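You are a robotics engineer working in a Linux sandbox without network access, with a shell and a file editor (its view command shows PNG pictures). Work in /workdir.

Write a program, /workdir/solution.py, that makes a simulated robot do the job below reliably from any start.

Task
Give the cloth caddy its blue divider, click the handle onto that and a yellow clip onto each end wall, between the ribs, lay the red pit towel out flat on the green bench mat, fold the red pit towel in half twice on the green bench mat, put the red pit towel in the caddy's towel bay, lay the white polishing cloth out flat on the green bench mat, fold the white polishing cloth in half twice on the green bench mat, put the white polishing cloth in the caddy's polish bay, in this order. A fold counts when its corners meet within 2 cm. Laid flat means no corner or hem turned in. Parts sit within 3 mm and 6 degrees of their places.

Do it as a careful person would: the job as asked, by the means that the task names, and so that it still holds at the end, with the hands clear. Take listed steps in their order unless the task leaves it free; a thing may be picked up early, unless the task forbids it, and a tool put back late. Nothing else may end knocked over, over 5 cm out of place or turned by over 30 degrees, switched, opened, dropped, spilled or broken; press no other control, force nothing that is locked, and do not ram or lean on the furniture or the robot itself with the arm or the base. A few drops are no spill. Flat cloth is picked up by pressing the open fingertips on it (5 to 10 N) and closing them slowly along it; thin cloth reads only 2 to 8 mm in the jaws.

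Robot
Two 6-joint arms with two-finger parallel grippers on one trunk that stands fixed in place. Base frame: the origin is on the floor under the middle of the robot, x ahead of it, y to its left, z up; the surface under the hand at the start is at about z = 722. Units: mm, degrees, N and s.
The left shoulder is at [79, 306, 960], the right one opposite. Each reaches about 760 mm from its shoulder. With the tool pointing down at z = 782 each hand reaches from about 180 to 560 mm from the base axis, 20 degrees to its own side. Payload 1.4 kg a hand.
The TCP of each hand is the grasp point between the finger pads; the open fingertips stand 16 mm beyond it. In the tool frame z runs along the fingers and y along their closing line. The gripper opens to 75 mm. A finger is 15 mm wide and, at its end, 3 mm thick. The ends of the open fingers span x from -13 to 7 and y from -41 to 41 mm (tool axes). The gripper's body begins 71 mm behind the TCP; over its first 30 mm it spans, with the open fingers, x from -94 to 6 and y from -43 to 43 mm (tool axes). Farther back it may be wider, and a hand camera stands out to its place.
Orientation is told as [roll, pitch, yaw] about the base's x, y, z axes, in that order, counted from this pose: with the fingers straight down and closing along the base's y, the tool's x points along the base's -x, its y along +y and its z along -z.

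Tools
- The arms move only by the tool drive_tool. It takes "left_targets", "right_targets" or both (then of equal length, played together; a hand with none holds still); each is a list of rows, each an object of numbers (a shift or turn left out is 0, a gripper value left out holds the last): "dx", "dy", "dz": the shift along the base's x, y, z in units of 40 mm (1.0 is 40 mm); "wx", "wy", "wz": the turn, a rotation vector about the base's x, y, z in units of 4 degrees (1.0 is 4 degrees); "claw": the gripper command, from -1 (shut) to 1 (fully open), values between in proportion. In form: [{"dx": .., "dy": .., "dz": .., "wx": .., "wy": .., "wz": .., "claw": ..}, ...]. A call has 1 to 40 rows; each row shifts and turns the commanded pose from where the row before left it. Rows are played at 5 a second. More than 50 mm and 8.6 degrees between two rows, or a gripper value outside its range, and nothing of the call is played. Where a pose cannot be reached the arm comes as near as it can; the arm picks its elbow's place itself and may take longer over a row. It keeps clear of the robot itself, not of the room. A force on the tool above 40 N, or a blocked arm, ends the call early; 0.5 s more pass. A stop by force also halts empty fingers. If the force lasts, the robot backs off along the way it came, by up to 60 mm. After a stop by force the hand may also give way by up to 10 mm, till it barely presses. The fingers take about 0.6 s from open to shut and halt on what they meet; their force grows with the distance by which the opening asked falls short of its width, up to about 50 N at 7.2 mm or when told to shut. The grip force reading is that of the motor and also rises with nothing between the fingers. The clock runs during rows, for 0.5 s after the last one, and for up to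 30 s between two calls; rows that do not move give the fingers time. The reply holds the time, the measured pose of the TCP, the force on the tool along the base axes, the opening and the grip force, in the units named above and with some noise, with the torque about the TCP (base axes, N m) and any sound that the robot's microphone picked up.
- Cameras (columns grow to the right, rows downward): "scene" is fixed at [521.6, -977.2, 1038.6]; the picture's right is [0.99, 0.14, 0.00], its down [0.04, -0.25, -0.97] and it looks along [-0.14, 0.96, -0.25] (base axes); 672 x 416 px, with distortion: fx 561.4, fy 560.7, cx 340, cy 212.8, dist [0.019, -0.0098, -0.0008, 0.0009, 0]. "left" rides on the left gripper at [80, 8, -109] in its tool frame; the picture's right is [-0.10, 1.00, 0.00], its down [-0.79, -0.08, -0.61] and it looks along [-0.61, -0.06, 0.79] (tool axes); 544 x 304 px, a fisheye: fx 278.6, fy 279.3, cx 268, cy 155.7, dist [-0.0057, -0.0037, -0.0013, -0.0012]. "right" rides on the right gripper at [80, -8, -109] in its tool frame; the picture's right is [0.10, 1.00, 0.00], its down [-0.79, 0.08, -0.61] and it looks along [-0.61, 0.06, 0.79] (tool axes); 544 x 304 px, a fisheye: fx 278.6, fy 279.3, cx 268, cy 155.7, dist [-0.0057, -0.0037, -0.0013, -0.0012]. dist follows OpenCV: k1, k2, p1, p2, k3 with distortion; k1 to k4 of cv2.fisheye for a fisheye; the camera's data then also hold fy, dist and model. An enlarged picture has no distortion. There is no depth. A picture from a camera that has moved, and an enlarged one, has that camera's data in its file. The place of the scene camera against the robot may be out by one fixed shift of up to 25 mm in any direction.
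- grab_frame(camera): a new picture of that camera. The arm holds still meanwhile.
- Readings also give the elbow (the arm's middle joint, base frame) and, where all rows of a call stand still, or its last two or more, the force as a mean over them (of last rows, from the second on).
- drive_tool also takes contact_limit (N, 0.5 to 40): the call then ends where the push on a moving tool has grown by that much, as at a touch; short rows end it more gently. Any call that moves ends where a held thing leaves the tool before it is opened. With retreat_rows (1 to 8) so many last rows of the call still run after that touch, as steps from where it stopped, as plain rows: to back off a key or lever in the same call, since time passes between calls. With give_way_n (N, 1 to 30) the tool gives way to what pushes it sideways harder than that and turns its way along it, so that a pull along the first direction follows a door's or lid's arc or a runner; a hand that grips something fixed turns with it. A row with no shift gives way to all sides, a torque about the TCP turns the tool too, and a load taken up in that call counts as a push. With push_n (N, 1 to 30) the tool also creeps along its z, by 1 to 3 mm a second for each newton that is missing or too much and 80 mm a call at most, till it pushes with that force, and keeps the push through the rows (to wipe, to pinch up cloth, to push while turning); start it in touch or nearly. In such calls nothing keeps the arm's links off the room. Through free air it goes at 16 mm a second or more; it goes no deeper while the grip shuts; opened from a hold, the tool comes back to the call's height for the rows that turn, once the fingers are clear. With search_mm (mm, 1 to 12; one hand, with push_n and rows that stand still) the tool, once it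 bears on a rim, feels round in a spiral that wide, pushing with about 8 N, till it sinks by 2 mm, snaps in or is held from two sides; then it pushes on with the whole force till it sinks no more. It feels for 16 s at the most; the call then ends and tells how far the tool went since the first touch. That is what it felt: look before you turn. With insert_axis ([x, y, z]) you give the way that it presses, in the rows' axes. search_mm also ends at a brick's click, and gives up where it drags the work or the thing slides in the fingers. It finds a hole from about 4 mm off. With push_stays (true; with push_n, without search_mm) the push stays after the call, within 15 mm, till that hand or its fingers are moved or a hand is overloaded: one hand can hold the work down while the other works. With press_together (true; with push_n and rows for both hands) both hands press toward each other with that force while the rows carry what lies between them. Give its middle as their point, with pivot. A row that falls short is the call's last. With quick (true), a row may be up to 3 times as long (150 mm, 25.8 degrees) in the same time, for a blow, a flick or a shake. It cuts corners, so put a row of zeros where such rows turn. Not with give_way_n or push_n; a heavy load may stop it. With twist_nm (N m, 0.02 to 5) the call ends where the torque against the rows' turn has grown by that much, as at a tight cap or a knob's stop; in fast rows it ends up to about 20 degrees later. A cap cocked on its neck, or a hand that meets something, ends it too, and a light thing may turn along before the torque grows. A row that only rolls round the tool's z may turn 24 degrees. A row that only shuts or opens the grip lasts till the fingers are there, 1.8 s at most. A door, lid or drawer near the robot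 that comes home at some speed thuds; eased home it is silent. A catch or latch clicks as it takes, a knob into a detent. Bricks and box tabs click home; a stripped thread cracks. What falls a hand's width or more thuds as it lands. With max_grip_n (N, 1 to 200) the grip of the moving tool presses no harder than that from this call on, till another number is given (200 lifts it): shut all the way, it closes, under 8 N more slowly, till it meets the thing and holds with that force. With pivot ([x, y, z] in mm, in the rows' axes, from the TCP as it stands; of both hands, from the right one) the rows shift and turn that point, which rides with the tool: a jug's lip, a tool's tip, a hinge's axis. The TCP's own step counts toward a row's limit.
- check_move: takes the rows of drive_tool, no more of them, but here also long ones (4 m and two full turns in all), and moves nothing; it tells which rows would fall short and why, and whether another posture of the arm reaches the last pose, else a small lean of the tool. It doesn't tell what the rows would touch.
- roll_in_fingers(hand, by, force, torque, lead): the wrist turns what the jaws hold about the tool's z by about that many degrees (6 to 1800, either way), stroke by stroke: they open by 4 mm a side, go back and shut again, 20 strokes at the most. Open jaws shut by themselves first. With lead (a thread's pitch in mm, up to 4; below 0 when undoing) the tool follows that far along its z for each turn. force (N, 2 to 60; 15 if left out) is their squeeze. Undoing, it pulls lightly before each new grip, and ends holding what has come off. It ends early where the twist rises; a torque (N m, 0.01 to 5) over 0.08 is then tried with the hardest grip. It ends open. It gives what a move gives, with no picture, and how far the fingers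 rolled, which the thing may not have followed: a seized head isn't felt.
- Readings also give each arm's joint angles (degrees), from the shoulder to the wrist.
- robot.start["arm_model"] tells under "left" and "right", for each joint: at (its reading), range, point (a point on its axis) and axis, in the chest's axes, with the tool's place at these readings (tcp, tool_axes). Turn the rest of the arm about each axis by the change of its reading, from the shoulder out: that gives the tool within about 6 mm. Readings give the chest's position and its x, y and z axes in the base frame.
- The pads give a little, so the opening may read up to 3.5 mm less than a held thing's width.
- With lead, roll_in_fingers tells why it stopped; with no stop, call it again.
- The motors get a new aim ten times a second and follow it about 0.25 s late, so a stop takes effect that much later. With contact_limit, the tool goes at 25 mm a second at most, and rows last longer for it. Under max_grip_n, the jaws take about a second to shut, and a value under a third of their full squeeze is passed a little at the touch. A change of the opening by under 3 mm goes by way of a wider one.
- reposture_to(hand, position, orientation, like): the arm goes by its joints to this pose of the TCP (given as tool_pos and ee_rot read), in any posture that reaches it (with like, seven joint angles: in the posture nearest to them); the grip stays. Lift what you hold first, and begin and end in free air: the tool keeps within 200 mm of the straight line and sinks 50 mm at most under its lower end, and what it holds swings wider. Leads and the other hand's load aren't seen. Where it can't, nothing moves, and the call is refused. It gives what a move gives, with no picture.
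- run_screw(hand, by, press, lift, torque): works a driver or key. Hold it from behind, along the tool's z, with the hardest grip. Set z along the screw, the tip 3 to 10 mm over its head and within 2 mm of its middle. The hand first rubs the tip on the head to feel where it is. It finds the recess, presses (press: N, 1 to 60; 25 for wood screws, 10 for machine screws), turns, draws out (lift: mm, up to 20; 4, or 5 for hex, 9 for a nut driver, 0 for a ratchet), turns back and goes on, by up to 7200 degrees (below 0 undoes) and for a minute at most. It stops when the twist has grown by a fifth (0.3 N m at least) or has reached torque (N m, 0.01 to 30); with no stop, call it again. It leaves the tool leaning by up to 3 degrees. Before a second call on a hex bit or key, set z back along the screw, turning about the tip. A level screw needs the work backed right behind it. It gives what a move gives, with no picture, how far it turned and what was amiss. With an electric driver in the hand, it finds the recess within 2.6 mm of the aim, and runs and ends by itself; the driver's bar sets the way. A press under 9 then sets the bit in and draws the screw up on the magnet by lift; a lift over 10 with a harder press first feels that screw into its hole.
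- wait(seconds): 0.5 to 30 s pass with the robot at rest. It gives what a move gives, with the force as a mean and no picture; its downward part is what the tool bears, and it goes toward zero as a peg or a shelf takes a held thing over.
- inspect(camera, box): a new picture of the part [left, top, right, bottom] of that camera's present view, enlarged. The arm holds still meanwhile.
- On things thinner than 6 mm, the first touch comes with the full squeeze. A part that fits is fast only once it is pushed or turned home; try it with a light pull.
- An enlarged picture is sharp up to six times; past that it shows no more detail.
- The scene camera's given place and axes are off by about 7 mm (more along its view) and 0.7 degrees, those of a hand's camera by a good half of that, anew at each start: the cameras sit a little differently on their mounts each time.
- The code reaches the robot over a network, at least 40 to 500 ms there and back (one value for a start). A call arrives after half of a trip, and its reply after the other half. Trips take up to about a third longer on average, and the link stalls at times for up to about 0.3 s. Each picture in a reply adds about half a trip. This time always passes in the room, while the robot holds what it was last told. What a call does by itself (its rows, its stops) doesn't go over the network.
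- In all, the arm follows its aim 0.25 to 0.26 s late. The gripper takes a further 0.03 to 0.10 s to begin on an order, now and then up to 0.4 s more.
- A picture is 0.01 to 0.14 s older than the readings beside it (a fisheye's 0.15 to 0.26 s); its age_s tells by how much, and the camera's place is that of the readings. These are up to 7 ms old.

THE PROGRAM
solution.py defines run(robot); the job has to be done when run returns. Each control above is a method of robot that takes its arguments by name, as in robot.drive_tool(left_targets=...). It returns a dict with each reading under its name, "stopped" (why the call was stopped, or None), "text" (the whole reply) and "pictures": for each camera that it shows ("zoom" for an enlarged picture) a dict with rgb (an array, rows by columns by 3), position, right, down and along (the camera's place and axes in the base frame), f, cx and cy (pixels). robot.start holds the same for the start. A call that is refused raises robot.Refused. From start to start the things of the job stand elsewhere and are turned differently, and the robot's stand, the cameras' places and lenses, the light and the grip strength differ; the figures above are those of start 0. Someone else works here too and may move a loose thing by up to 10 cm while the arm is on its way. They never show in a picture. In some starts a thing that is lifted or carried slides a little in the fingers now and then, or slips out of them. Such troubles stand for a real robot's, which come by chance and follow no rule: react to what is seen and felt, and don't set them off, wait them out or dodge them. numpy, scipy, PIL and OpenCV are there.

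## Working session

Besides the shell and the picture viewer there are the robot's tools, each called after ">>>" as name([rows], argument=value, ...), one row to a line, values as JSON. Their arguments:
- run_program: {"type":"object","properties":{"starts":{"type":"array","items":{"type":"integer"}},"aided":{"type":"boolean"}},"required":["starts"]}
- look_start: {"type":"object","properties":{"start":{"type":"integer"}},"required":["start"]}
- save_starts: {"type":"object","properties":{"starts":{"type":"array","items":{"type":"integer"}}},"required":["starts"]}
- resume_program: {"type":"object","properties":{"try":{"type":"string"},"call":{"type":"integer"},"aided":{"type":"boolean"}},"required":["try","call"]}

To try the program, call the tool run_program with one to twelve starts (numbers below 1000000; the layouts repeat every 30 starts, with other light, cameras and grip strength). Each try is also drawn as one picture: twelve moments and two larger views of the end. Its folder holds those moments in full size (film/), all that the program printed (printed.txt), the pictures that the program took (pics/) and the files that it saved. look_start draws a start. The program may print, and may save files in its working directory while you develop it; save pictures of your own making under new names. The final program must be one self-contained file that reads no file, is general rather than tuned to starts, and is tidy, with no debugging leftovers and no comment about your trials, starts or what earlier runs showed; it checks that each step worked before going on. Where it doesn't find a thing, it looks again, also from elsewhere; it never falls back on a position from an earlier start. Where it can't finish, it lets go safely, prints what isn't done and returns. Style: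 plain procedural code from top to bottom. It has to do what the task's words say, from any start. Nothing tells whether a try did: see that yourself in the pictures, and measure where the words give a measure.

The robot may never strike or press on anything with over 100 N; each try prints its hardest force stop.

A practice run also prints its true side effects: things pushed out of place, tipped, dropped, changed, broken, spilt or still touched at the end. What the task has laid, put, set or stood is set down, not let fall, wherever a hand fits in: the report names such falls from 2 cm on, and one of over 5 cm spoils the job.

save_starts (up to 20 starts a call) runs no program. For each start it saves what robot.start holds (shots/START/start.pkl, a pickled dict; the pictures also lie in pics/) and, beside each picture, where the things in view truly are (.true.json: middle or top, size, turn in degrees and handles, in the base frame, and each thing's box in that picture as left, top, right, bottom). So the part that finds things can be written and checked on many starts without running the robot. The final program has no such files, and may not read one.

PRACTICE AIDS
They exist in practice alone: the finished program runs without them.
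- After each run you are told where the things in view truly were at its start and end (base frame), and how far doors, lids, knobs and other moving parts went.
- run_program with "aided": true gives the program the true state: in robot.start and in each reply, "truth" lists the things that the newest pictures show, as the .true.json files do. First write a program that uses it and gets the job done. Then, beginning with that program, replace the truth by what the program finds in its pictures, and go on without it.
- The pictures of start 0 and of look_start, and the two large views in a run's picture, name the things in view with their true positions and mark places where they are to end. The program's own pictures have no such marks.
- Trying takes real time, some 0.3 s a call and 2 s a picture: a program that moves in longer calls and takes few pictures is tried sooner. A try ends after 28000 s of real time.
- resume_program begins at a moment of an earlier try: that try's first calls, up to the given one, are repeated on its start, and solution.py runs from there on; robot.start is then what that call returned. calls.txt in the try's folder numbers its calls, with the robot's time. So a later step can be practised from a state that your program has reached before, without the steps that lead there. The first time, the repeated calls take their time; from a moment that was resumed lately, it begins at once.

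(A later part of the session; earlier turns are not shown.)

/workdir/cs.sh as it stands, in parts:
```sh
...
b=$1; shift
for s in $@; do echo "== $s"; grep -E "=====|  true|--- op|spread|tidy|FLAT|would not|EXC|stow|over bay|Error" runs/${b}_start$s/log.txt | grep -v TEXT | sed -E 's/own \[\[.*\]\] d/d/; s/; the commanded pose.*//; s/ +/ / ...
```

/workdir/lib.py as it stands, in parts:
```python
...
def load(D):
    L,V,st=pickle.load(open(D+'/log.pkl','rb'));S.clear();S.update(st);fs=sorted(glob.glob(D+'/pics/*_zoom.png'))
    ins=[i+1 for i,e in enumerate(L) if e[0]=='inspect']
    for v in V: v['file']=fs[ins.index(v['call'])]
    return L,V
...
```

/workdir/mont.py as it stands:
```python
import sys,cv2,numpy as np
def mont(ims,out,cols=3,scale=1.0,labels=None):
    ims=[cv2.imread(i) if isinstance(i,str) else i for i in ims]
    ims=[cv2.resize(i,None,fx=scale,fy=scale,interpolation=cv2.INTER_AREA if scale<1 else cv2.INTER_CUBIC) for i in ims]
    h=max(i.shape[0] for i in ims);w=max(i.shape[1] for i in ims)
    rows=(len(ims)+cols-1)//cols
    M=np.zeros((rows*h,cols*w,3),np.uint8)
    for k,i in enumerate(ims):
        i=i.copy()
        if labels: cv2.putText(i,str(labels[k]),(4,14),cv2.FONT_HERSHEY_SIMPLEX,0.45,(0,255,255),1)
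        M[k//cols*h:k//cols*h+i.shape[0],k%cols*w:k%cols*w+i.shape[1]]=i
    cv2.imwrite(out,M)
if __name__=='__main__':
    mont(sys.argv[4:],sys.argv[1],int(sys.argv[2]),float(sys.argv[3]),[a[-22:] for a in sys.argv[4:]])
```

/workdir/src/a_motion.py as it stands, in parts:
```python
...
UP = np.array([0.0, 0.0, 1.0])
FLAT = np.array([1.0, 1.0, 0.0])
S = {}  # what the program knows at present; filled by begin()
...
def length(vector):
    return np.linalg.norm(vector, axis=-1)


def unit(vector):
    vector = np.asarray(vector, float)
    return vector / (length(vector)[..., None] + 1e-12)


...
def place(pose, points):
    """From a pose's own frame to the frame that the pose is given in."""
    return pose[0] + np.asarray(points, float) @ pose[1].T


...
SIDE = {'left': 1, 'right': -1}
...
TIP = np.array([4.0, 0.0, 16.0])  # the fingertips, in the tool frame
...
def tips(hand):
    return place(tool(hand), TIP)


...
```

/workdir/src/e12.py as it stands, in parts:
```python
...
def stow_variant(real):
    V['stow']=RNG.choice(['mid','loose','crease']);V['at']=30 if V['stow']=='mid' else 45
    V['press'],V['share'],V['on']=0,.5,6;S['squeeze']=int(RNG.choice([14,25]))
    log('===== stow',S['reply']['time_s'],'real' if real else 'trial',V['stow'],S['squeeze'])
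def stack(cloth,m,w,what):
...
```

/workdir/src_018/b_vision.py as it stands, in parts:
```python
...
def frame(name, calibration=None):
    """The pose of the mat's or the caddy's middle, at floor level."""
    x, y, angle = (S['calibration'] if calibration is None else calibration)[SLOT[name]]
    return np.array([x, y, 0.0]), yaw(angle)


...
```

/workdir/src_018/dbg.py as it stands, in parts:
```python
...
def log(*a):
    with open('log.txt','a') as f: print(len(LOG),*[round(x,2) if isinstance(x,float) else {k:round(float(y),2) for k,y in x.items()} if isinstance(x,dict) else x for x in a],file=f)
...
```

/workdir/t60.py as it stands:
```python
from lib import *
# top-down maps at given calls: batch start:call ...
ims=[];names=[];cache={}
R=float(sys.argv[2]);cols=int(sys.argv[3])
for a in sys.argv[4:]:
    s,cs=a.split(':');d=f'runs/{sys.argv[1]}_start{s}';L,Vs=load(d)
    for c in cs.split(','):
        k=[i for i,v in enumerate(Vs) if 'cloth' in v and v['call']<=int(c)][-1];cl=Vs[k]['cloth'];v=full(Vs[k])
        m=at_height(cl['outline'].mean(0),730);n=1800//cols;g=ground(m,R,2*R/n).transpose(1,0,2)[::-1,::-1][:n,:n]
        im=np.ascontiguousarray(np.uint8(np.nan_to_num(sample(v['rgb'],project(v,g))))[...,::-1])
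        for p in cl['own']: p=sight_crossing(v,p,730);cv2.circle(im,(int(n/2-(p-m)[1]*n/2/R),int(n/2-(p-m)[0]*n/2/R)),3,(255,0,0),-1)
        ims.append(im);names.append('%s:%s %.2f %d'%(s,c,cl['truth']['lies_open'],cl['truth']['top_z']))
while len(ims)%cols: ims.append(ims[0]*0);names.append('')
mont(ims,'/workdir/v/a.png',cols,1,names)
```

View /workdir/v/a.png

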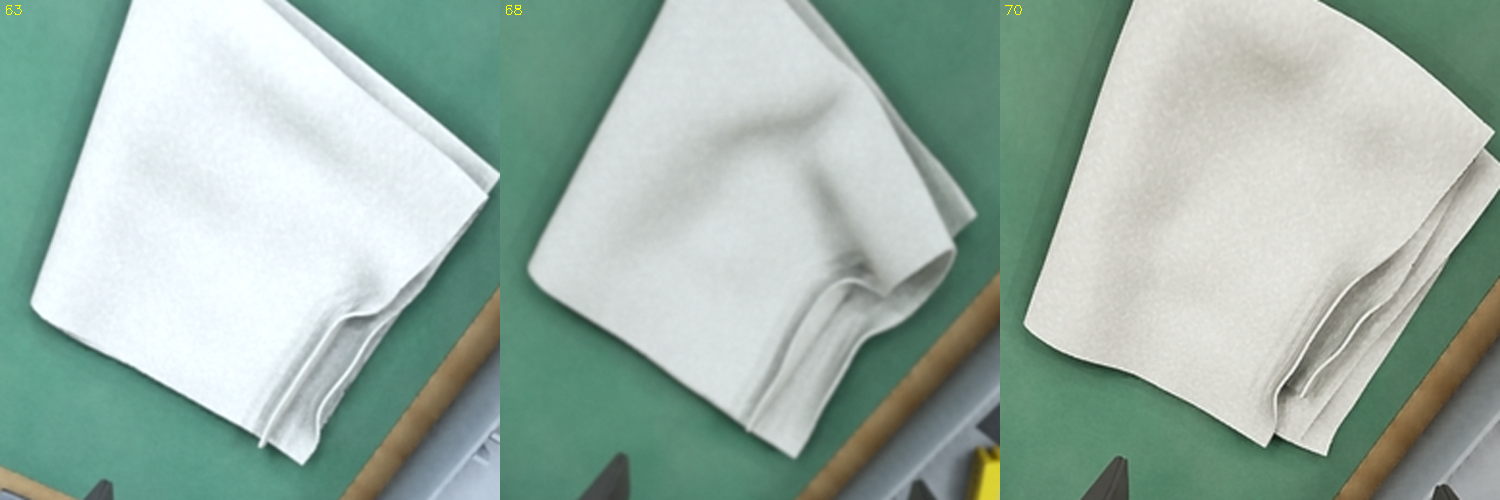

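```bash
cd /workdir; cat > t63.py <<'E'
from lib import *
def truth(L,i,name):
    for e in L[i::-1]:
        t=[t for t in e[2].get('truth',[]) if t['name']==name]
        if t: return t[0]
def setup(e): S.update(reply=e[2],command=e[3],calibration=e[7])
if __name__=='__main__':
 for b in sys.argv[1:]:
  for d in sorted(glob.glob(f'runs/{b}_start*')):
    L,Vs=load(d)
    for i,e in enumerate(L[:-3]):
        if ('first_fold' in e[4] or '>fold>' in e[4]) and e[4].endswith('pinch_up>send') and 'lay' in L[i+1][4]:
            v=[v for v in Vs if 'cloth' in v and v['call']<=i][-1];cl=v['cloth']
            if cl['truth']['lies_open']<.95: continue
            n=[w for w in Vs if 'cloth' in w and w['call']>i]
            if not n: continue
            setup(e);off=frame('caddy')[0]-np.array(truth(L,i,'cloth caddy')['centre'])*FLAT
            o0=np.array(cl['truth']['own_corners'])+off;o1=np.array(truth(L,i,cl['name'])['own_corners'])+off;o3=np.array(n[0]['cloth']['truth']['own_corners'])
            k=max(j for j in range(i,n[0]['call']) if 'lay' in L[j][4]);o2=np.array(truth(L,k,cl['name'])['own_corners'])
            out=[]
            for h in SIDE:
                setup(e);t=tips(h);g=place(L[i-1][6][h],TIP);ix=np.argsort(length(o0-t))[:2];ix=ix[np.argsort(o0[ix,0])];u=unit((o0[ix[1]]-o0[ix[0]])*FLAT)
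                setup(L[k]);w=unit(np.cross(tips('left')-tips('right'),UP))
                out.append('%s aim %5.1f at %5.1f moved %3.0f %3.0f pred %5.1f placed %5.1f final %5.1f'%(h[0],(g-o0[ix].mean(0))@u,(t-o0[ix].mean(0))@u,(o1-o0)[ix[0]]@u,-(o1-o0)[ix[1]]@u,2*(t-o1[ix].mean(0))@u,(o2[ix[0]]-o2[ix[1]])@w,(o3[ix[0]]-o3[ix[1]])@w))
            print(d[6:8],d[14:].ljust(3),cl['colour'][0],*out)
E
python3 t63.py 015 018 019 | sort -k3,3 | sed 's/ \+/ /g'
```

```text
15 60 r l aim 0.9 at 0.7 moved 29 34 pred 6.4 placed 6.1 final 23.0 r aim 6.8 at 2.9 moved 42 34 pred -2.2 placed -10.9 final -0.6
15 62 r l aim 2.2 at -1.7 moved 30 24 pred -9.3 placed -5.4 final 6.7 r aim 1.6 at -0.9 moved 10 25 pred 13.3 placed 15.2 final 12.5
15 63 r l aim 2.7 at 7.0 moved 19 18 pred 12.9 placed 16.7 final 25.3 r aim 3.1 at -1.0 moved 13 23 pred 8.0 placed 5.5 final 4.3
15 66 r l aim 3.0 at 5.6 moved 29 31 pred 13.1 placed 20.6 final 32.6 r aim 5.1 at 0.8 moved 23 39 pred 17.5 placed 10.7 final 11.2
15 68 r l aim 2.0 at 0.9 moved 10 28 pred 19.8 placed 20.6 final 26.0 r aim 3.6 at 0.4 moved 8 22 pred 14.9 placed 13.0 final 11.2
15 70 r l aim 2.2 at -3.5 moved 18 31 pred 5.8 placed 4.0 final 4.4 r aim 3.1 at 5.3 moved 35 34 pred 9.0 placed -3.6 final -4.1
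15 89 r l aim -4.1 at -1.1 moved 23 21 pred -4.2 placed -3.5 final -4.0 r aim -4.7 at -7.9 moved 18 29 pred -4.8 placed 0.9 final 0.9
18 90 r l aim 4.3 at 6.5 moved 23 30 pred 20.4 placed 18.2 final 25.8 r aim 8.4 at 5.3 moved 17 14 pred 7.9 placed -3.7 final -5.5
18 90 r l aim 8.5 at 3.0 moved 15 22 pred 12.9 placed 8.9 final 24.6 r aim 10.6 at 3.6 moved 20 33 pred 20.2 placed 17.9 final 9.4
18 92 r l aim 7.3 at 2.3 moved 28 23 pred -0.1 placed -6.3 final 11.6 r aim 6.2 at 0.8 moved 13 25 pred 13.6 placed 13.9 final 9.8
18 96 r l aim 9.0 at 2.5 moved 12 26 pred 19.0 placed 16.5 final 19.7 r aim 8.5 at 9.4 moved 23 18 pred 13.7 placed 11.2 final 9.0
15 62 w l aim 3.1 at -0.7 moved 18 14 pred -5.0 placed 1.3 final 5.4 r aim 1.4 at -1.6 moved 14 16 pred -1.2 placed -19.7 final -14.8
15 63 w l aim 1.0 at -6.0 moved 11 15 pred -8.1 placed 0.1 final 8.2 r aim 2.4 at -0.4 moved 12 16 pred 2.9 placed -0.9 final 0.2
15 68 w l aim 6.2 at -0.6 moved 12 19 pred 6.2 placed 8.8 final 11.8 r aim 0.7 at -2.5 moved 14 16 pred -3.0 placed -4.0 final -2.0
15 70 w l aim 2.0 at -1.7 moved 14 18 pred 0.4 placed -5.5 final -1.5 r aim 5.6 at 1.8 moved 14 27 pred 16.3 placed 24.7 final 28.6
15 71 w l aim 2.2 at 2.0 moved 19 19 pred 4.0 placed -9.3 final 11.1 r aim -2.0 at -5.9 moved 28 11 pred -29.1 placed -33.6 final -29.7
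15 71 w l aim 6.6 at -3.2 moved 24 15 pred -15.1 placed -28.2 final -3.0 r aim 6.3 at 9.5 moved 10 15 pred 24.2 placed 30.9 final 28.8
15 85 w l aim 1.9 at -4.4 moved 14 17 pred -5.8 placed -1.8 final 2.7 r aim 5.5 at 3.7 moved 14 18 pred 11.7 placed -0.5 final -0.5
15 89 w l aim 1.9 at -0.5 moved 14 16 pred 1.3 placed -4.7 final 1.6 r aim 0.3 at 2.7 moved 10 23 pred 18.2 placed 21.7 final 26.6
18 91 w l aim 8.6 at 4.8 moved 20 12 pred 1.6 placed 0.8 final 4.0 r aim 9.9 at 7.8 moved 12 20 pred 23.7 placed 22.8 final 23.2
18 97 w l aim 5.7 at 1.6 moved 11 19 pred 11.2 placed 24.8 final 27.9 r aim 10.1 at 1.4 moved 13 13 pred 2.9 placed -4.7 final -3.8
15 114 r l aim 3.8 at 2.8 moved 28 26 pred 3.7 placed -9.6 final -6.9 r aim 7.7 at 3.3 moved 15 33 pred 24.7 placed 15.9 final 17.2
19 120 r l aim 1.4 at -2.6 moved 22 27 pred -0.4 placed -2.7 final 10.3 r aim 7.4 at 1.6 moved 17 27 pred 13.2 placed -9.9 final -11.2
19 122 r l aim -2.9 at -7.3 moved 8 20 pred -3.1 placed -3.6 final -3.1 r aim -1.6 at -1.3 moved 25 28 pred -0.0 placed -11.2 final -11.2
19 126 r l aim -3.9 at -3.4 moved 23 31 pred 1.1 placed -11.6 final -7.1 r aim -1.8 at -1.5 moved 27 27 pred -3.1 placed -6.7 final -7.5
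19 130 r l aim -2.9 at -7.2 moved 14 33 pred 4.6 placed -9.8 final -6.7 r aim 0.9 at -2.4 moved 24 23 pred -5.8 placed -7.2 final -7.6
19 144 r l aim 4.4 at -0.2 moved 9 27 pred 17.2 placed 20.6 final 24.6 r aim 13.8 at 13.1 moved 15 12 pred 22.9 placed 17.0 final 19.6
15 114 w l aim 3.2 at 0.4 moved 14 15 pred 2.0 placed -4.8 final 2.4 r aim 4.2 at 7.1 moved 12 18 pred 19.7 placed 27.8 final 26.0
18 101 w l aim 6.6 at 6.8 moved 15 19 pred 17.7 placed 24.1 final 26.9 r aim 6.8 at 3.1 moved 12 21 pred 15.2 placed 22.8 final 23.3
18 101 w l aim 6.8 at 2.6 moved 18 12 pred -0.6 placed -7.9 final 3.5 r aim 10.0 at 4.0 moved 19 15 pred 4.5 placed -14.6 final -15.5
18 107 w l aim 8.6 at 3.6 moved 15 9 pred 1.2 placed -0.0 final 15.2 r aim 6.1 at 1.6 moved 18 23 pred 8.3 placed 9.4 final 15.6
18 107 w l aim 8.8 at 5.2 moved 18 8 pred 0.5 placed -8.7 final -6.9 r aim 8.6 at 1.5 moved 15 21 pred 9.1 placed 9.7 final 9.7
18 115 w l aim 9.2 at 7.3 moved 13 18 pred 19.5 placed 24.6 final 26.8 r aim 9.9 at 7.5 moved 18 19 pred 16.2 placed 9.8 final 18.8
18 119 w l aim 4.8 at 0.9 moved 15 13 pred -0.1 placed -1.8 final -0.9 r aim 7.0 at -1.0 moved 16 14 pred -3.8 placed -4.0 final -1.3
18 119 w l aim 5.9 at -2.7 moved 13 15 pred -3.5 placed -5.0 final -0.5 r aim 9.4 at 5.9 moved 13 19 pred 17.9 placed 23.2 final 27.2
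19 121 w l aim 6.0 at 0.7 moved 18 21 pred 4.4 placed 10.4 final 24.6 r aim 10.2 at 7.0 moved 10 20 pred 23.9 placed 16.2 final 15.7
19 123 w l aim 3.2 at -1.2 moved 14 17 pred 0.2 placed -4.6 final 1.7 r aim 7.5 at 5.1 moved 13 16 pred 13.4 placed 21.8 final 25.0
19 123 w l aim -1.4 at -6.8 moved 23 35 pred -1.6 placed -0.6 final 4.0 r aim 0.5 at -5.4 moved 18 19 pred -9.8 placed -16.2 final -10.7
19 127 w l aim -5.2 at -11.7 moved 20 22 pred -21.6 placed -16.6 final 0.5 r aim 2.2 at -2.4 moved 12 18 pred 1.0 placed 2.7 final 3.2
19 131 w l aim -3.3 at -10.3 moved 16 14 pred -22.7 placed -29.7 final -23.4 r aim 0.5 at -0.6 moved 10 15 pred 3.8 placed 0.7 final -0.6
19 137 w l aim 4.4 at 4.8 moved 10 25 pred 24.6 placed 7.2 final 4.5 r aim 7.8 at 7.1 moved 12 18 pred 20.1 placed 21.5 final 26.9
19 137 w l aim -1.3 at -7.0 moved 18 7 pred -25.1 placed -28.8 final -13.1 r aim 3.0 at 2.1 moved 8 25 pred 21.3 placed 27.1 final 27.2
19 145 w l aim 7.1 at -1.4 moved 11 17 pred 3.0 placed 4.9 final 11.6 r aim 10.1 at 4.0 moved 14 12 pred 6.1 placed -1.3 final 2.2
```

```bash
cd /workdir; for v in 009 011; do awk '/^def spread/{p=1;print;next} /^def /{p=0} p' src_$v/d_cloth.py | grep -v '^$' | cut -c1-170 | tail -22; echo ------; done; python3 - <<E
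from lib import *
for b in ('009','010'):
  for d in sorted(glob.glob(f'runs/{b}_start*')):
    try: L,Vs,_=pickle.load(open(d+'/log.pkl','rb'))
    except Exception: continue
    ks=[i+1 for i,e in enumerate(L) if 'spread' in e[4]]
    out=[]
    for k in [k for k in ks if k+1 not in ks]:
        n=[v for v in Vs if 'cloth' in v and v['call']>k]
        if n and n[0]['cloth']['truth']['lies_open']>.78: out.append('%d:%s%.2f'%(n[0]['call'],n[0]['cloth']['colour'][0],n[0]['cloth']['truth']['lies_open']))
    if out: print(d,*out)
E
```

```text
    rotations = {pinch['hand']: swing @ upright(pinch['pose'][1]) for pinch in pinches}
    width, inset = length(tips('left') - tips('right')), length(left - right) - length(tips('left') - tips('right'))
    toward = np.clip(shape['middle'] - (left + right) / 2, -50, 50) * FLAT
    carry_cloth({pinch['hand']: (place(goal(pinch['hand']), TIP) + toward + 140 * UP, upright(pinch['pose'][1])) for pinch in pinches})
    middle = on_mat(-30, 8, 310)
    carry_cloth({hand: (middle + SIDE[hand] * across * (width - 8) / 2, rotations[hand]) for hand in SIDE})
    width = stretch(cloth, middle, rotations, width - 8, cloth['side'] + 25) - 3
    body = (pinches[0]['tip']['inward'] + pinches[1]['tip']['inward']) @ swing.T @ ahead
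    is_hem = abs(width + inset - cloth['side']) < 22 and all(has_cloth(hand) for hand in SIDE)
    way = -ahead if is_hem and body > 0 else ahead
    note('spread', width, inset, 'body', body, 'hem', is_hem, 'sure', sure)
    note_cloth(cloth, 'hanging')
    hem = on_mat(0, 8) + way * cloth['side'] / 2 - 10 * ahead
    placed = [moved_pinch(pinch, (hem + SIDE[pinch['hand']] * across * (width + inset + 3) / 2 - swing @ at_height(pinch['tip']['point'], MAT_TOP), swing))
              for pinch in pinches]
    if is_hem and all(placed):
        ends = {pinch['hand']: (pinch['point'] + pinch['inward'] * pinch['gap'] / 2 + 12 * UP, upright(pinch['pose'][1])) for pinch in placed}
        lay(ends, way, cloth['side'] - 30, turned={pinch['hand']: turn_vector(pinch['pose'][1] @ upright(pinch['pose'][1]).T) for pinch in placed})
        smooth_out(placed)
    else:
        lay({hand: (on_mat(0, 8, 35) + way * 95 + SIDE[hand] * across * min(width, 250) / 2, rotations[hand]) for hand in SIDE}, way, cloth['side'] - 30, 25)
        drop_cloth(list(SIDE), 36, 12 * way)
------
    """Lifts the cloth by two tips, stretches it between the hands and lays it down on the mat."""
    if not pinch_up(pinches):
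        return
    left, right = (pinch['tip'] for pinch in pinches)
    ahead, across = frame('mat')[1][:, 0], frame('mat')[1][:, 1]
    swing = yaw(bearing(across) - bearing(left - right))
    rotations = {pinch['hand']: swing @ upright(pinch['pose'][1]) for pinch in pinches}
    width, middle = max(120, length(tips('left') - tips('right')) - 8), work_spot() + 30 * ahead + 285 * UP
    shift_hands(SIDE, np.clip(shape['middle'] - (left + right) / 2, -50, 50) * FLAT + 130 * UP)
    carry_cloth({hand: (middle + SIDE[hand] * across * width / 2, rotations[hand]) for hand in SIDE})
    width = stretch(middle, rotations, width, cloth['side'] + 30) - 2
    inset = np.mean([abs(swing @ (pinch['inner'] - pinch['tip']) @ ahead) for pinch in pinches])
    note('spread', width, inset, 'body', (pinches[0]['inward'] + pinches[1]['inward']) @ swing.T @ ahead)
    note_cloth(cloth, 'hanging')
    if width < cloth['side'] + 6:
        ends = {hand: (work_spot() - ahead * (cloth['side'] / 2 - inset) + SIDE[hand] * across * width / 2 + V['height'] * UP, rotations[hand]) for hand in SIDE}
        if lay(ends, -ahead, cloth['side'] - inset, V['drag']):
            smooth_out(pinches, -ahead, MAT_TOP + 3)
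    else:
        ends = {hand: (work_spot() + yaw(15) @ (SIDE[hand] * across * width / 2 - 60 * ahead) + 22 * UP, yaw(15) @ rotations[hand]) for hand in SIDE}
        if lay(ends, -yaw(15) @ ahead, 0.8 * cloth['side'], 30):
            drop_cloth(list(SIDE), 36, -12 * ahead)
------
runs/009_start2 70:r0.88 78:r0.88 90:r0.88
runs/009_start24 78:w0.90 93:w0.89
runs/009_start3 71:r0.95 86:r0.95 98:r0.95
runs/009_start5 87:w0.89
runs/009_start6 57:w0.79 78:w0.84 91:w0.92
```

```bash
cd /workdir; for d in runs/011_start* runs/012_start*; do grep -E " spread |  true" $d/log.txt | awk -v d=${d#runs/} '/ spread /{s=$3" "$4" "$5" "$6; next} s!=""{if($4>0.75) print d,$1,s,$4; s=""}'; done | awk '($5=="body" && $6<-0.3)' | tr '\n' ';'; grep -h " spread " runs/012_start*/log.txt | head -3
```

```text
011_start18 63 203.5 35.57 body -1.22 0.9;011_start18 107 206.07 24.8 body -1.49 0.83;011_start18 123 243.76 36.34 body -1.05 0.97;011_start24 52 222.73 42.91 body -1.4 0.94;011_start24 67 204.56 28.73 body -1.68 0.87;011_start24 80 230.98 32.7 body -1.35 0.86;011_start3 71 208.76 1.59 body -1.18 0.94;011_start3 86 213.19 3.51 body -1.25 0.98;011_start4 60 170.16 29.62 body -1.39 0.81;011_start4 71 195.97 22.73 body -1.4 0.83;011_start4 94 188.13 3.08 body -1.48 0.81;011_start4 109 224.07 9.6 body -1.29 0.87;011_start5 65 203.65 8.48 body -0.58 0.87;011_start5 92 230.02 5.95 body -1.4 0.89;011_start5 120 230.18 29.47 body -1.0 0.93;011_start7 68 208.98 25.51 body -1.26 0.97;42 spread 191.47 42.02 away False 67
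50 spread 204.57 45.81 away True 107
63 spread 235.59 46.01 away False 92
```

```bash
cd /workdir; python3 t60.py 011 165 6 18:63,107,123 24:52,67,80 3:71,86 4:60,71,94,109 5:65,92,120 7:68
```

```text
(no output)
```

View /workdir/v/a.png

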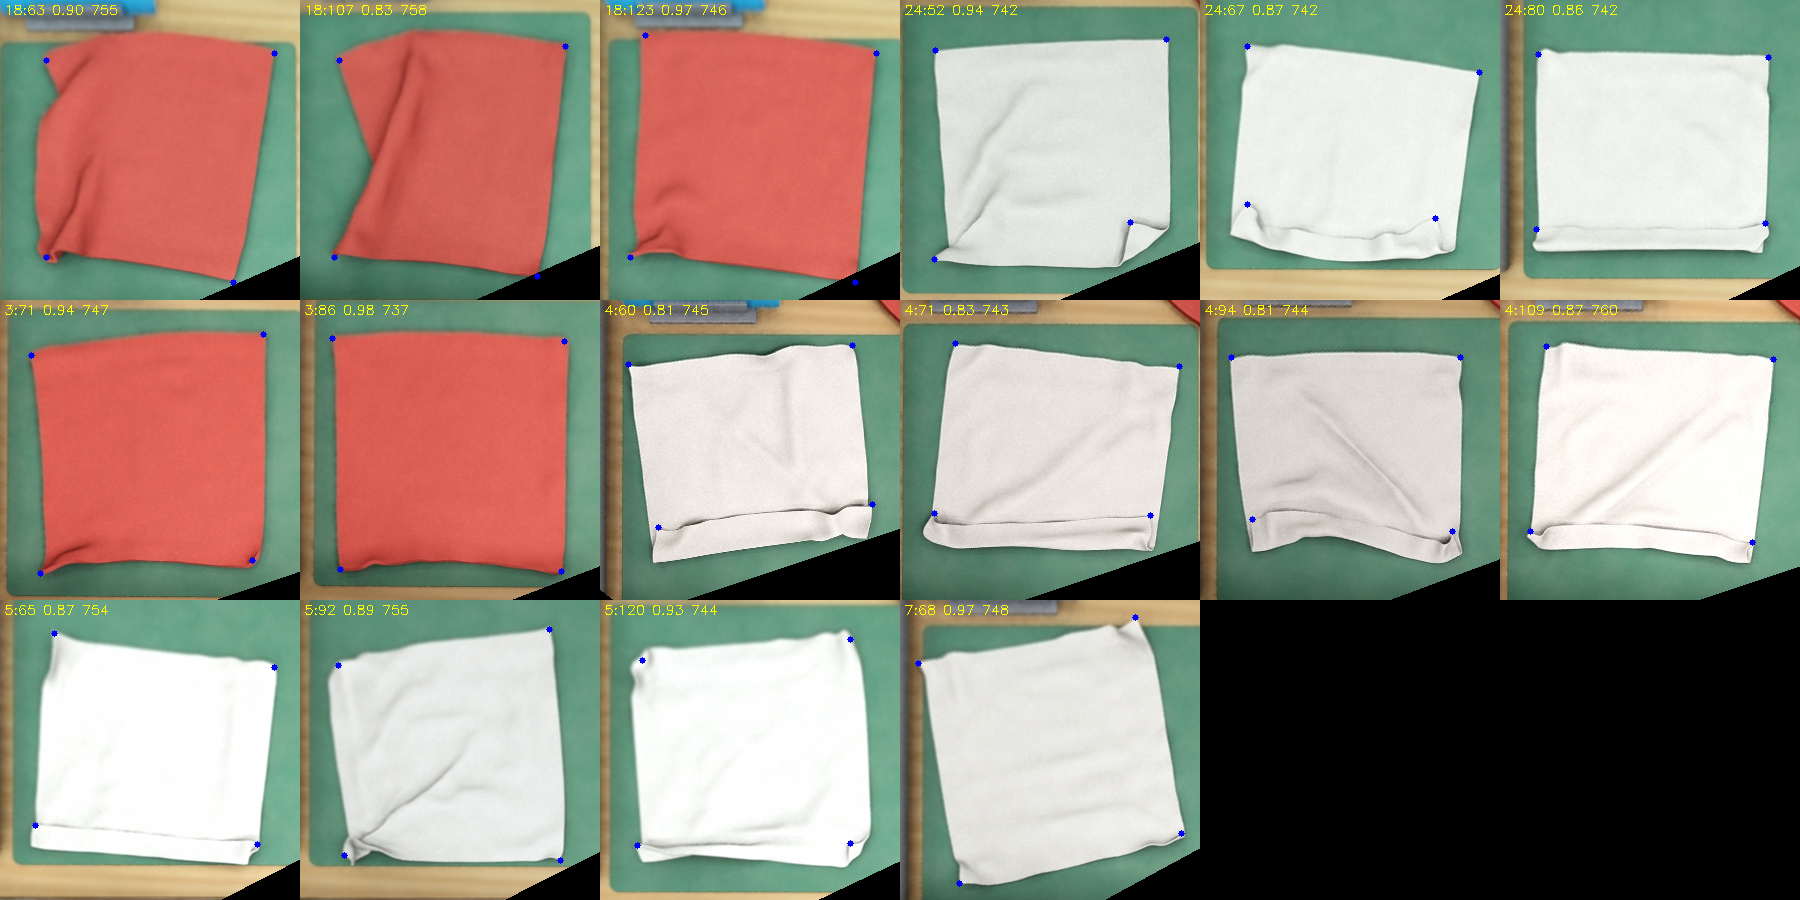

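```bash
cd /workdir; for x in 011_start3:121 011_start25:88 012_start35:98 012_start36:207 012_start55:207; do s=${x%:*}; c=${x#*:}; awk -v c=$c '$1>c-9 && $1<=c' runs/$s/log.txt | grep -E "true|shut|placed|====" | sed 's/, /,/g; s/ d \[.*//; s/ \+/ /g' | cut -c1-130; echo; done; python3 - <<E
from lib import *
for b in ('012','015','018','019'):
  for d in sorted(glob.glob(f'runs/{b}_start*')):
    ls=open(d+'/log.txt').read().split('\n');last=None;out=[]
    def st(l):
        o=np.array(eval(l[l.index('own')+4:l.index(' d [')]));return '%s/%d'%(l.split('open')[1].split()[0],length((o[:,None]-o)*FLAT).max())
    cur=None;col=''
    for l in ls:
        if '  true open' in l or 'stowed open' in l:
            if cur: out.append(cur+' '+last+'>'+st(l));cur=None
            last=st(l)
        if '===== stow' in l and int(last.split('/')[1])<50: cur=' '.join(l.split()[4:6])
    if out: print(d[5:8],d[14:],*out,sep=' | ')
E
```

```text
113 true open 0.5 top 741.0 own [[25,-122,4],[15,-121,3],[32,132,3],[35,134,12]]
113 ===== fold2 289.4 one
115 shut right open 8.3 tilt 11 dir -93 off [8.8 1.1 9.4] Fz 9.0
118 placed [([-9,107,36],4.3)] own [[29,93,45],[16,89,34],[32,132,3],[36,132,12]]
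121 true open 0.28 top 768.0 own [[42,143,25],[32,127,33],[32,132,3],[36,132,8]]

80 true open 0.52 top 745.0 own [[-19,155,9],[12,-101,10],[28,-82,3],[-27,168,4]]
80 ===== fold2 172.5 two
82 shut left open 3.3 tilt 13 dir 104 off [ 9.0 -0.7 7.7] Fz 9.5
82 shut right open 3.8 tilt 13 dir 29 off [ 3.8 -3.5 9.6] Fz 8.9
85 placed [([-98,-85,31],2.9),([-5,-91,35],3.8)] own [[-3,-96,45],[11,-100,6],[28,-82,3],[-8,-86,35]]
88 true open 0.31 top 764.0 own [[19,-162,3],[12,-100,3],[28,-82,3],[25,-147,9]]

91 shut right open 6.7 tilt 11 dir -67 off [ 9.8 -2.1 11.9] Fz 10.0 19.1
93 placed [([-42,-20,39],4.4)] own [[35,5,3],[-69,-76,30],[-45,-68,29],[40,-18,6]]
98 true open 0.24 top 771.0 own [[34,5,3],[-77,-88,10],[-51,-87,6],[40,-16,5]]

200 true open 0.52 top 740.0 own [[30,156,4],[34,-103,3],[15,-115,9],[33,143,8]]
200 ===== fold2 458.6
202 shut right open 7.2 tilt 11 dir -91 off [12.6 1.2 9.7] Fz 11.1 14.9
204 placed [([-17,116,34],5.5)] own [[31,155,4],[34,125,38],[13,135,49],[38,136,7]]
207 true open 0.27 top 779.0 own [[31,155,4],[38,132,24],[23,158,10],[39,136,7]]

200 true open 0.51 top 743.0 own [[25,139,18],[49,137,3],[8,-117,3],[2,-115,12]]
200 ===== fold2 533.3
202 shut right open 7.8 tilt 11 dir -97 off [11.0 -1.2 7.0] Fz 9.5 30.0
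204 placed [([-5,109,38],6.6)] own [[28,133,18],[50,136,3],[26,113,52],[27,117,55]]
207 true open 0.28 top 756.0 own [[30,136,9],[50,137,3],[45,128,26],[42,147,26]]

012 | 33 | two 0.29/46>0.2/151
012 | 36 | centre 0.27/30>0.24/121
012 | 48 | corner 0.28/25>0.24/31
012 | 55 | closed 0.28/25>0.22/47 | corner 0.28/20>0.27/50
015 | 114 | trial mid 0.28/30>0.24/35 | real diag 0.24/35>0.27/91 | real crease 0.27/35>0.23/74
015 | 62 | real crease 0.28/43>0.26/96
015 | 63 | trial mid 0.27/24>0.22/22 | trial crease 0.22/22>0.24/13 | real mid 0.24/13>0.18/23 | real mid 0.28/36>0.25/23
015 | 68 | trial mid 0.28/30>0.25/74 | trial mid 0.26/30>0.24/23 | trial crease 0.24/23>0.26/40 | real diag 0.26/40>0.19/59
015 | 70 | real mid 0.28/37>0.29/81 | real mid 0.28/39>0.26/142
015 | 85 | trial mid 0.27/34>0.25/34 | trial crease 0.25/34>0.25/31 | real mid 0.25/31>0.27/145
015 | 89 | real mid 0.24/35>0.19/34
018 | 115 | trial mid 0.27/22>0.23/28 | real mid 0.23/28>0.23/24
018 | 119 | real mid 0.25/20>0.22/26
019 | 121 | real crease 0.27/41>0.24/23
019 | 122 | real mid 0.27/31>0.28/37
019 | 123 | real loose 0.23/20>0.18/25
019 | 126 | real mid 0.25/18>0.25/22
019 | 144 | real mid 0.28/30>0.25/32
```

```bash
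cd /workdir; cp -r src src_019; cat src/y_begin.py; grep -n "^def " src/c_parts.py | tr '\n' ' '; awk '/^def mount/{p=1} p' src/c_parts.py; cat build.sh mk.sh; grep -n "drape\|stow\|spread\|tidy" mock.py | cut -c1-260
```

```text
def begin(robot):
    S.clear()
    S.update(robot=robot, reply=robot.start, command={}, goal={}, lead={}, trim={}, push={}, fitted=[], held={}, snaps=0, squeeze=200, adrift=set(),
             queue={hand: [] for hand in SIDE}, calibration=np.r_[ARM_GUESS, ARM_GUESS, np.zeros(6)],
             covariance=np.diag(np.r_[ARM_SPREAD, ARM_SPREAD, np.ones(6)] ** 2))
    S['claw'] = {hand: opening(hand) for hand in SIDE}
    S['mount'] = {hand: compose(invert(reading(hand)), picture_pose(robot.start['pictures'][hand])) for hand in SIDE}
    S['lens'] = {key: robot.start['pictures']['right'][key] for key in ('f', 'cx', 'cy')}
    for hand in SIDE:
        forget_command(hand)


10:def part_edges(name): 19:def fit_part(views, name, pose, spread, span, axes=np.eye(3), pivot=None, colour=None): 53:def part_evidence(view, name, grid): 69:def spot_part(views, name, centre, radius, known): 86:def find_parts(hand, name): 111:def grips(name): 126:def hand_points(hand, gap): 133:def caddy_walls(): 139:def clearance(points, boxes): 147:def awkwardness(hand, pose, points, boxes): 158:def either_way(pose): 162:def choose_carry(hand, name, source, target, loose, seat): 181:def choose_carries(hand, name, sources, seat, loose, direct=True): 204:def seat_of(name, end=0): 209:def as_felt(view, pose): 214:def holds(carry): 218:def let_go(hand, gap): 234:def pick(carry): 279:def still_holds(carry): 285:def lower(hand, pose, force=0.0): 299:def measure_hold(carry, view, colour=None): 309:def set_down(carry): 318:def engaged(carry, pose): 324:def line_up_over(carry, seat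): 339:def insert(carry): 375:def press_home(hand, name, part, force): 396:def inspect_seat(name, end): 409:def made_fast(name, end, snaps): 426:def clear_way(): 442:def mount(hand, name, end=0): def mount(hand, name, end=0):
    """Finds a loose part and fits it to the caddy."""
    for _ in range(5):
        change_to(hand)
        sources, loose = find_parts(hand, name)
        if name == 'divider':
            S.setdefault('holder', ((at_height(sources[0][0], TABLE + HOLDER[2] / 2), sources[0][1]), HOLDER))
        carries = choose_carries(hand, name, sources, seat_of(name, end), loose)
        if len(carries) == 2:
            if not pick(carries[0]):
                continue
            set_down(carries[0])
        snaps = S['snaps']
        if pick(carries[-1]) and insert(carries[-1]) and made_fast(name, end, snaps):
            seat = compose(invert(frame('caddy')), seat_of(name, end))
            S['fitted'] += [(raised(seat, -11), PLATE), (raised(seat, 20), TAB)] if name == 'divider' else [(seat, SIZE[name])]
            return
    raise RuntimeError(f'the {name} could not be picked up and fitted')


#!/bin/bash
# ./build.sh e3  -> experiment ; ./build.sh -> final
cd /workdir/src
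if [ -n "$1" ]; then cat [a-d]_*.py y_*.py dbg.py $1.py > ../solution.py; else cat [a-d]_*.py y_*.py z_*.py > ../solution.py; fi
#!/bin/bash
# mock runs on two cores
a=();b=();i=0;for s in "$@"; do if ((i%2)); then b+=($s); else a+=($s); fi; i=$((i+1)); done
timeout 560 python3 mock.py "${a[@]}" > /tmp/m1.txt 2>&1 &
timeout 560 python3 mock.py "${b[@]}" > /tmp/m2.txt 2>&1; wait; cat /tmp/m1.txt /tmp/m2.txt | cut -c1-520
38:        if 'drape' in who: R=yaw(bearing(l-r)-90);b=a if length(l-r)>170 else a/2-2;p=((l+r)/2+np.array([[-30,b,0],[96,b,0],[96,-b,0],[-30,-b,0]])@R.T)[:,:2]
40:        elif 'stow' in who:
43:        elif 'spread' in who: p=(sq+np.roll([[22,0],[0,0],[0,0],[12,0]],0,0))@yaw(90*s.rng.integers(4)+5)[:2,:2]+m+[s.rng.choice([-20,20]),0];s.w=0
89:        if w[-5]=='draw_along' and 'tidy' in w: s.relay(min(s.cloth,key=lambda k:length((s.cloth[k].mean(0)-s.mat)*FLAT)))
```

```bash
cd /workdir; sed -n 28,50p mock.py; sed -n 82,92p mock.py; sed -n 339,441p src/c_parts.py; tail -22 src/e8.py; cat ed.py
```

```text
        return r
    def upd(s):
        for P,t in zip(s.parts,[t for t in s.st['truth'] if t['name'] in('blue divider','carrying handle','yellow label clip')]): t['centre']=P['pose'][0].tolist();t['yaw']=bearing(P['pose'][1][:,0])
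    def reply(s): s.upd();s.n+=1;assert s.n<3000;return dict(copy.deepcopy(s.st),pictures={})
    def wait(s,seconds): s.st['time_s']+=seconds;return s.reply()
    def reposture_to(s,hand,position,orientation,like=None):
        s.cmd[hand]=(np.array(position),Rot.from_euler('xyz',orientation,degrees=True).as_matrix()@DOWN);return s.drive_tool(**{hand+'_targets':[{}]})
    def relay(s,k):
        s.done[k]+=1;a=129;who=[x.name for x in traceback.extract_stack()];m=s.mat[:2]+[np.clip(418-s.mat[0],-24,24),8];o=.5
        l,r=(place(s.true(h),TIP) for h in SIDE);sq=np.array([[-a,a],[a,a],[a,-a],[-a,-a]])
        if 'drape' in who: R=yaw(bearing(l-r)-90);b=a if length(l-r)>170 else a/2-2;p=((l+r)/2+np.array([[-30,b,0],[96,b,0],[96,-b,0],[-30,-b,0]])@R.T)[:,:2]
        elif 'fold_over' in who: p=sq/2+r[:2]+[12,-19]
        elif 'stow' in who:
            t=min(l,r,key=lambda t:t[2]);p=sq/2.05+(s.mat[:2]+[-20,20] if t[1]<s.mat[1]+165 else s.cad[:2]+[89 if k[0]=='r' else -89,0])
        elif 'pull_in' in who or 'drag_out' in who: p=np.array([[-130,60],[-70,60],[-50,130],[110,-60],[60,-110]])+m
        elif 'spread' in who: p=(sq+np.roll([[22,0],[0,0],[0,0],[12,0]],0,0))@yaw(90*s.rng.integers(4)+5)[:2,:2]+m+[s.rng.choice([-20,20]),0];s.w=0
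        else: s.w=getattr(s,'w',0)+1;p=sq+m if s.w>1 else s.cloth[k][:,:2]
        s.cloth[k]=np.c_[p,[727]*len(p)];s.T[k]['own_corners']=s.cloth[k][:4].tolist();s.T[k]['lies_open']=o
    def drive_tool(s,**k):
        ns={len(k[h+'_targets']) for h in SIDE if h+'_targets' in k};assert len(ns)==1 and 1<=min(ns)<=40,ns
        s.st['text']='';s.long=min(ns)>8;s.d0=getattr(s,'d0',None);json.dumps(k,allow_nan=False);q=3 if k.get('quick') else 1
        for i in range(min(ns)):
          s.row,s.rows=i,min(ns)
                    else: g=3
                s.st[h+'_opening']=g;s.st[h+'_grasp_force']=20.*(h in s.hold)
          B={h:arm_balls(h,inverse(h,s.cmd[h])) for h in SIDE};who='>'.join([x.name for x in traceback.extract_stack()][3:-4])
          for nm,val,lim in(('arms',arms_apart(B['left'],B['right']).min(),14),('beam',min(map(trunk_room,B.values())),5)):
            if val<s.near.get((nm,who),(lim,))[0]: s.near[nm,who]=(round(val),s.n+1,i)
        s.st['time_s']+=.2*min(ns)+.8
        w=[x.name for x in traceback.extract_stack()]
        if w[-5]=='draw_along' and 'tidy' in w: s.relay(min(s.cloth,key=lambda k:length((s.cloth[k].mean(0)-s.mat)*FLAT)))
        if 'search_mm' in k: s.cmd={h:forward(h,s.q[h]) if h+'_targets' in k else s.cmd[h] for h in SIDE}
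        return s.reply()
    def grab_frame(s,camera): s.n+=1;return dict(stopped=None,text='',truth=s.st['truth'],pictures={camera:s.start['pictures'][camera]})
def insert(carry):
    """Puts the held part into its seat and lets go of it. Tells whether it got that far."""
    hand, name, entry = carry['hand'], carry['name'], ENTRY[carry['name']]
    seat, snaps = compose(invert(frame('caddy')), carry['target']), S['snaps']
    for index, offset in enumerate(SEARCH):
        if name == 'handle' and index % 4 == 0:  # it is too glossy to be measured against the caddy
            travel(hand, sight_pose(hand, place(frame('mat'), [-50, 60, MAT_TOP]), 200, slant=0.5))
            measure_hold(carry, look(hand, FINGERS), 'not green')
        travel(hand, raised(compose(compose(frame('caddy'), seat), carry['grip']), entry + 16), height=CLEAR + 25 * (name == 'divider'))
        if name != 'handle':
            measure_hold(carry, look(hand, AHEAD if name == 'divider' else FINGERS))
        pose = line_up_over(carry, shifted(seat, np.r_[offset, 0]))
        if not still_holds(carry):
            return False
        if not pose:
            continue
        note_truth('above', name, seat, tips(hand) - place(pose, TIP) + np.r_[offset, 0])
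        dip(hand, tool(hand)[0][2] - pose[0][2] - entry + 6, 4)
        play()
        note_truth('dipped', name, seat, tips(hand) - place(pose, TIP) + np.r_[offset, 0])
        left = lower(hand, pose)
        for force in (5,) if name == 'divider' else (7, 13):
            if engaged(carry, pose) and S['snaps'] == snaps:
                left = lower(hand, pose, force)
                note_truth('pushed', name, seat, tips(hand) - place(pose, TIP))
        if S['snaps'] > snaps or engaged(carry, pose) and left < 12:
            let_go(hand, carry['gap'])
            note_truth('released', name, seat, 0)
            return True
        relax(hand)
        plan(hand, raised(tool(hand), entry + 14 - left), step=8)
        play()
        loosen('caddy', 2)
    raise RuntimeError(f'the {name} does not go into its place')


def press_home(hand, name, part, force):
    """Presses on a part's top with the shut fingers."""
    top = part[0] + SIZE[name][2] / 2 * UP
    poses = [aim(top, heading, tilt) for tilt in range(0, 58, 3) for heading in outward(hand, top) + np.array([0, -15, 15, 30])]
    shape = hand_points(hand, 0)
    pose = min(poses, key=lambda pose: awkwardness(hand, pose, shape, fitted_parts() if name == 'clip' else []) + 10 * pose[1][2, 2])
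    touch = np.array([np.interp(-pose[1][2, 0], [0, 0.2], [1, 6]), 0, TIP[2]])
    pose = top - pose[1] @ touch, pose[1]
    travel(hand, raised(pose, 20), 0)
    hover(hand, pose, 8)
    line_up(hand, pose, touch, 1.2)
    dip(hand, tool(hand)[0][2] - pose[0][2] + 2, 3)
    plan(hand, rows=4, push=-force * UP)
    play()
    note('press', tool(hand)[0] - pose[0], S['reply'][hand + '_wrist_force'])
    plan(hand, rows=2, push=np.zeros(3))
    plan(hand, raised(pose, 40), step=15)
    play()
    loosen('caddy', 2)


def inspect_seat(name, end):
    """Looks at a part's seat from two sides. Gives the part's pose there, or None if it doesn't show."""
    views = []
    change_to('left')
    for spin in (-60, 20):
        travel('left', sight_pose('left', seat_of(name, end)[0], 200, spin, 10), 75)
        views.append(look('left'))
        caddy_in_place(views[-1])
    fits = [fit_part(views, name, raised(seat_of(name, end), lift), np.array([1.5, 1.5, 5, 2, 2, 1]), 7) for lift in (0, 6)]
    pose, share = max(fits, key=lambda fit: fit[1])
    return pose if share > 0.35 else None


def made_fast(name, end, snaps):
    """Makes sure that an inserted part is home: by its snap, or else by sight and by pressing on it."""
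    for force in (10, 16, 22, 0):
        if S['snaps'] > snaps:
            return True
        pose = inspect_seat(name, end)
        if not pose:
            return False
        home = length(pose[0] - seat_of(name, end)[0]) < 2.5 and pose[1][2, 2] > np.cos(np.radians(3 if name == 'divider' else 5))
        if home and (name == 'divider' or not force):
            return True
        if force:
            press_home('left', name, pose, force)
            note_truth('pressed', name, compose(invert(frame('caddy')), seat_of(name, end)), 0)
    return length(pose[0] - seat_of(name, end)[0]) < 4


def clear_way():
    """Moves the loose parts that the divider would land on to the mat."""
    for _ in range(6):
        change_to('left')
        _, loose = find_parts('left', 'handle')
        spans = [local(frame('caddy'), place(pose, box_corners(size)))[:, 0] for pose, size in loose]
        blocking = [box for box, span in zip(loose, spans) if span.min() < 11 and span.max() > -11]
        if not blocking:
            return
        name = 'clip' if blocking[0][1] is SIZE['clip'] else 'handle'
        carry = choose_carries('left', name, [blocking[0][0]], seat_of(name, name == 'clip'), loose, False)[0]
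        if pick(carry):
            set_down(carry)
    raise RuntimeError("a loose part stays in the divider's way")


        fold(cloth,shape,1,EAST,mid,way);shape=see_cloth(cloth,mid,2)
        if shape['open']<.75: break
    log('===== fold2',S['reply']['time_s'])
    for i in range(2):
        if over: fold_over(cloth,shape,NORTH);loose=NORTH+EAST;m2=mid+65*NORTH
        else: w2=yaw(196)[:,0];m2=mid+[0,10,0];fold(cloth,shape,2,yaw(-90)@way,m2,w2);loose=yaw(-29)[:,0]
        shape=see_cloth(cloth,m2,4)
        if shape['open']<.42: break
    note_scene();log('===== stow',S['reply']['time_s'],V['stow'])
    stow(cloth,shape,loose);plan_together({h:pivoted(raised(goal(h),40*(goal(h)[0][2]<850)),arm_base(h),9*SIDE[h]*UP) for h in SIDE});park('right');play()
    travel('left',sight_pose('left',place(frame('caddy'),[BAY[cloth['bay']],0,FLOOR]),260),75);stagger();look('left');note_cloth(cloth,'stowed')
    return True
def main(robot):
    begin(robot);survey();p=PLAN[START]
    S['holder']=((on_mat(190,75,30),np.eye(3)),np.array([30.,180,64]))
    if p[0]=='A':
        assemble();S['holder']=((on_mat(190,75,6),np.eye(3)),np.array([44.,134,16]))
        if time.time()-T0<900: do(*[(TOWEL,dict(stow='corner',span4=72,fold2='over')),(POLISHER,dict(stow='two',span4=40))][START%2])
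        return
    S['fitted']=[((np.array([0,0,746.]),yaw(90)),PLATE),((np.array([0,0,777.]),yaw(90)),TAB),((np.array([0,0,788.]),yaw(90)),SIZE['handle'])]
    jobs=[(POLISHER,p[1]),(TOWEL,p[2])][::1 if p[0]=='W' else -1]
    if do(*jobs[0]) and time.time()-T0<1150: do(*jobs[1])
import re
def sub(f,a,b,n=1):
    s=open('/workdir/src/'+f).read();assert s.count(a)>=1,(f,a);assert n==0 or s.count(a)==n,(f,a,s.count(a));open('/workdir/src/'+f,'w').write(s.replace(a,b))
def setdef(f,name,new):
    s=open('/workdir/src/'+f).read();m=re.search(r'^def '+name+r'\(.*?\n\n\n',s,re.S|re.M);assert m,name
    open('/workdir/src/'+f,'w').write(s[:m.start()]+(new.strip('\n')+'\n\n\n' if new.strip() else '')+s[m.end():])
```

```bash
cd /workdir; grep -n -A9 "^def assemble" src/e8.py | cut -c1-230; grep -n "^def change_to" -A14 src/b_vision.py; grep -n "^def park" -A8 src/*_vision.py src/a_motion.py | cut -d- -f3- ; grep -n "^def sight_pose" -A12 src/b_vision.py; grep -n "^HOLDER\|^BAY\|^CLEAR\|^AHEAD\|^BELOW\|^FINGERS\|^TIP" src/[a-c]*.py | cut -c1-200
```

```text
23:def assemble():
24-    V['feel']=2.5 if START in(32,47) else .01
25-    clear_way();change_to('right');calibrate_on('right', 'caddy', [(190, -20, 40)], False)
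26-    for h,n,e in(('right','divider',0),('left','handle',0),('left','clip',-1),('left','clip',1)):
27-        log('=====',n,e,S['reply']['time_s']);mount(h,n,e)
28-def draw(n,shape):
29-    red=S['cloth'] is TOWEL
30-    V.update(span=RNG.choice([30,38]) if shape['open']>.7 else 36,margin=RNG.choice([6,11]) if shape['open']>.7 else 7,release=RNG.choice(['plain','iron','iron']),back=RNG.choice([0,10]),shut=RNG.choice([0,0,2 if red else .8]) 
31-    log('--- op',n,S['reply']['time_s'],*[V[k] for k in('span','margin','release','back','shut')])
32-def do(cloth,v):
347:def change_to(hand):
348-    """Takes the other hand out of this one's way."""
349-    park('left' if hand == 'right' else 'right')
350-    play()
351-
352-
353-def sight_pose(hand, point, height, spin=0, least_tilt=0, slant=0.2):
354-    """A pose whose camera, at a height over a point, sees it at a slant to the fingers' direction (the tips are at 0.58)."""
355-    poses = []
356-    for tilt in range(least_tilt, 62, 2):
357-        rotation = yaw(outward(hand, point)) @ turn([0, -tilt, 0]) @ yaw(spin) @ DOWN
358-        sight = rotation @ [-slant, 0, 1]
359-        poses.append((point + sight * height / min(sight[2], -0.3) - rotation @ S['mount'][hand][0], rotation))
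360-        if reserve(hand, poses[-1]) > 4:
361-            return poses[-1]
src/b_vision.py:339:def parking(hand):
    return reach(hand, np.array([270.0, 330.0, 930.0] if hand == 'left' else [245.0, -430.0, 950.0]))


src/b_vision.py:343:def park(hand):
    travel(hand, parking(hand))


def change_to(hand):
    """Takes the other hand out of this one's way."""
    park('left' if hand == 'right' else 'right')
    play()

353:def sight_pose(hand, point, height, spin=0, least_tilt=0, slant=0.2):
354-    """A pose whose camera, at a height over a point, sees it at a slant to the fingers' direction (the tips are at 0.58)."""
355-    poses = []
356-    for tilt in range(least_tilt, 62, 2):
357-        rotation = yaw(outward(hand, point)) @ turn([0, -tilt, 0]) @ yaw(spin) @ DOWN
358-        sight = rotation @ [-slant, 0, 1]
359-        poses.append((point + sight * height / min(sight[2], -0.3) - rotation @ S['mount'][hand][0], rotation))
360-        if reserve(hand, poses[-1]) > 4:
361-            return poses[-1]
362-    return max(poses, key=lambda pose: reserve(hand, pose))
363-
364-
365-def calibrate_on(hand, name, stances, refind):
src/a_motion.py:86:TIP = np.array([4.0, 0.0, 16.0])  # the fingertips, in the tool frame
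src/a_motion.py:102:CLEAR = TABLE + 128  # a TCP this high passes over everything on the bench
src/c_parts.py:6:HOLDER = np.array([134.0, 44.0, 16.0])  # the block that the loose divider stands in
src/c_parts.py:7:BAY = {'polish': -89.0, 'towel': 89.0}
```

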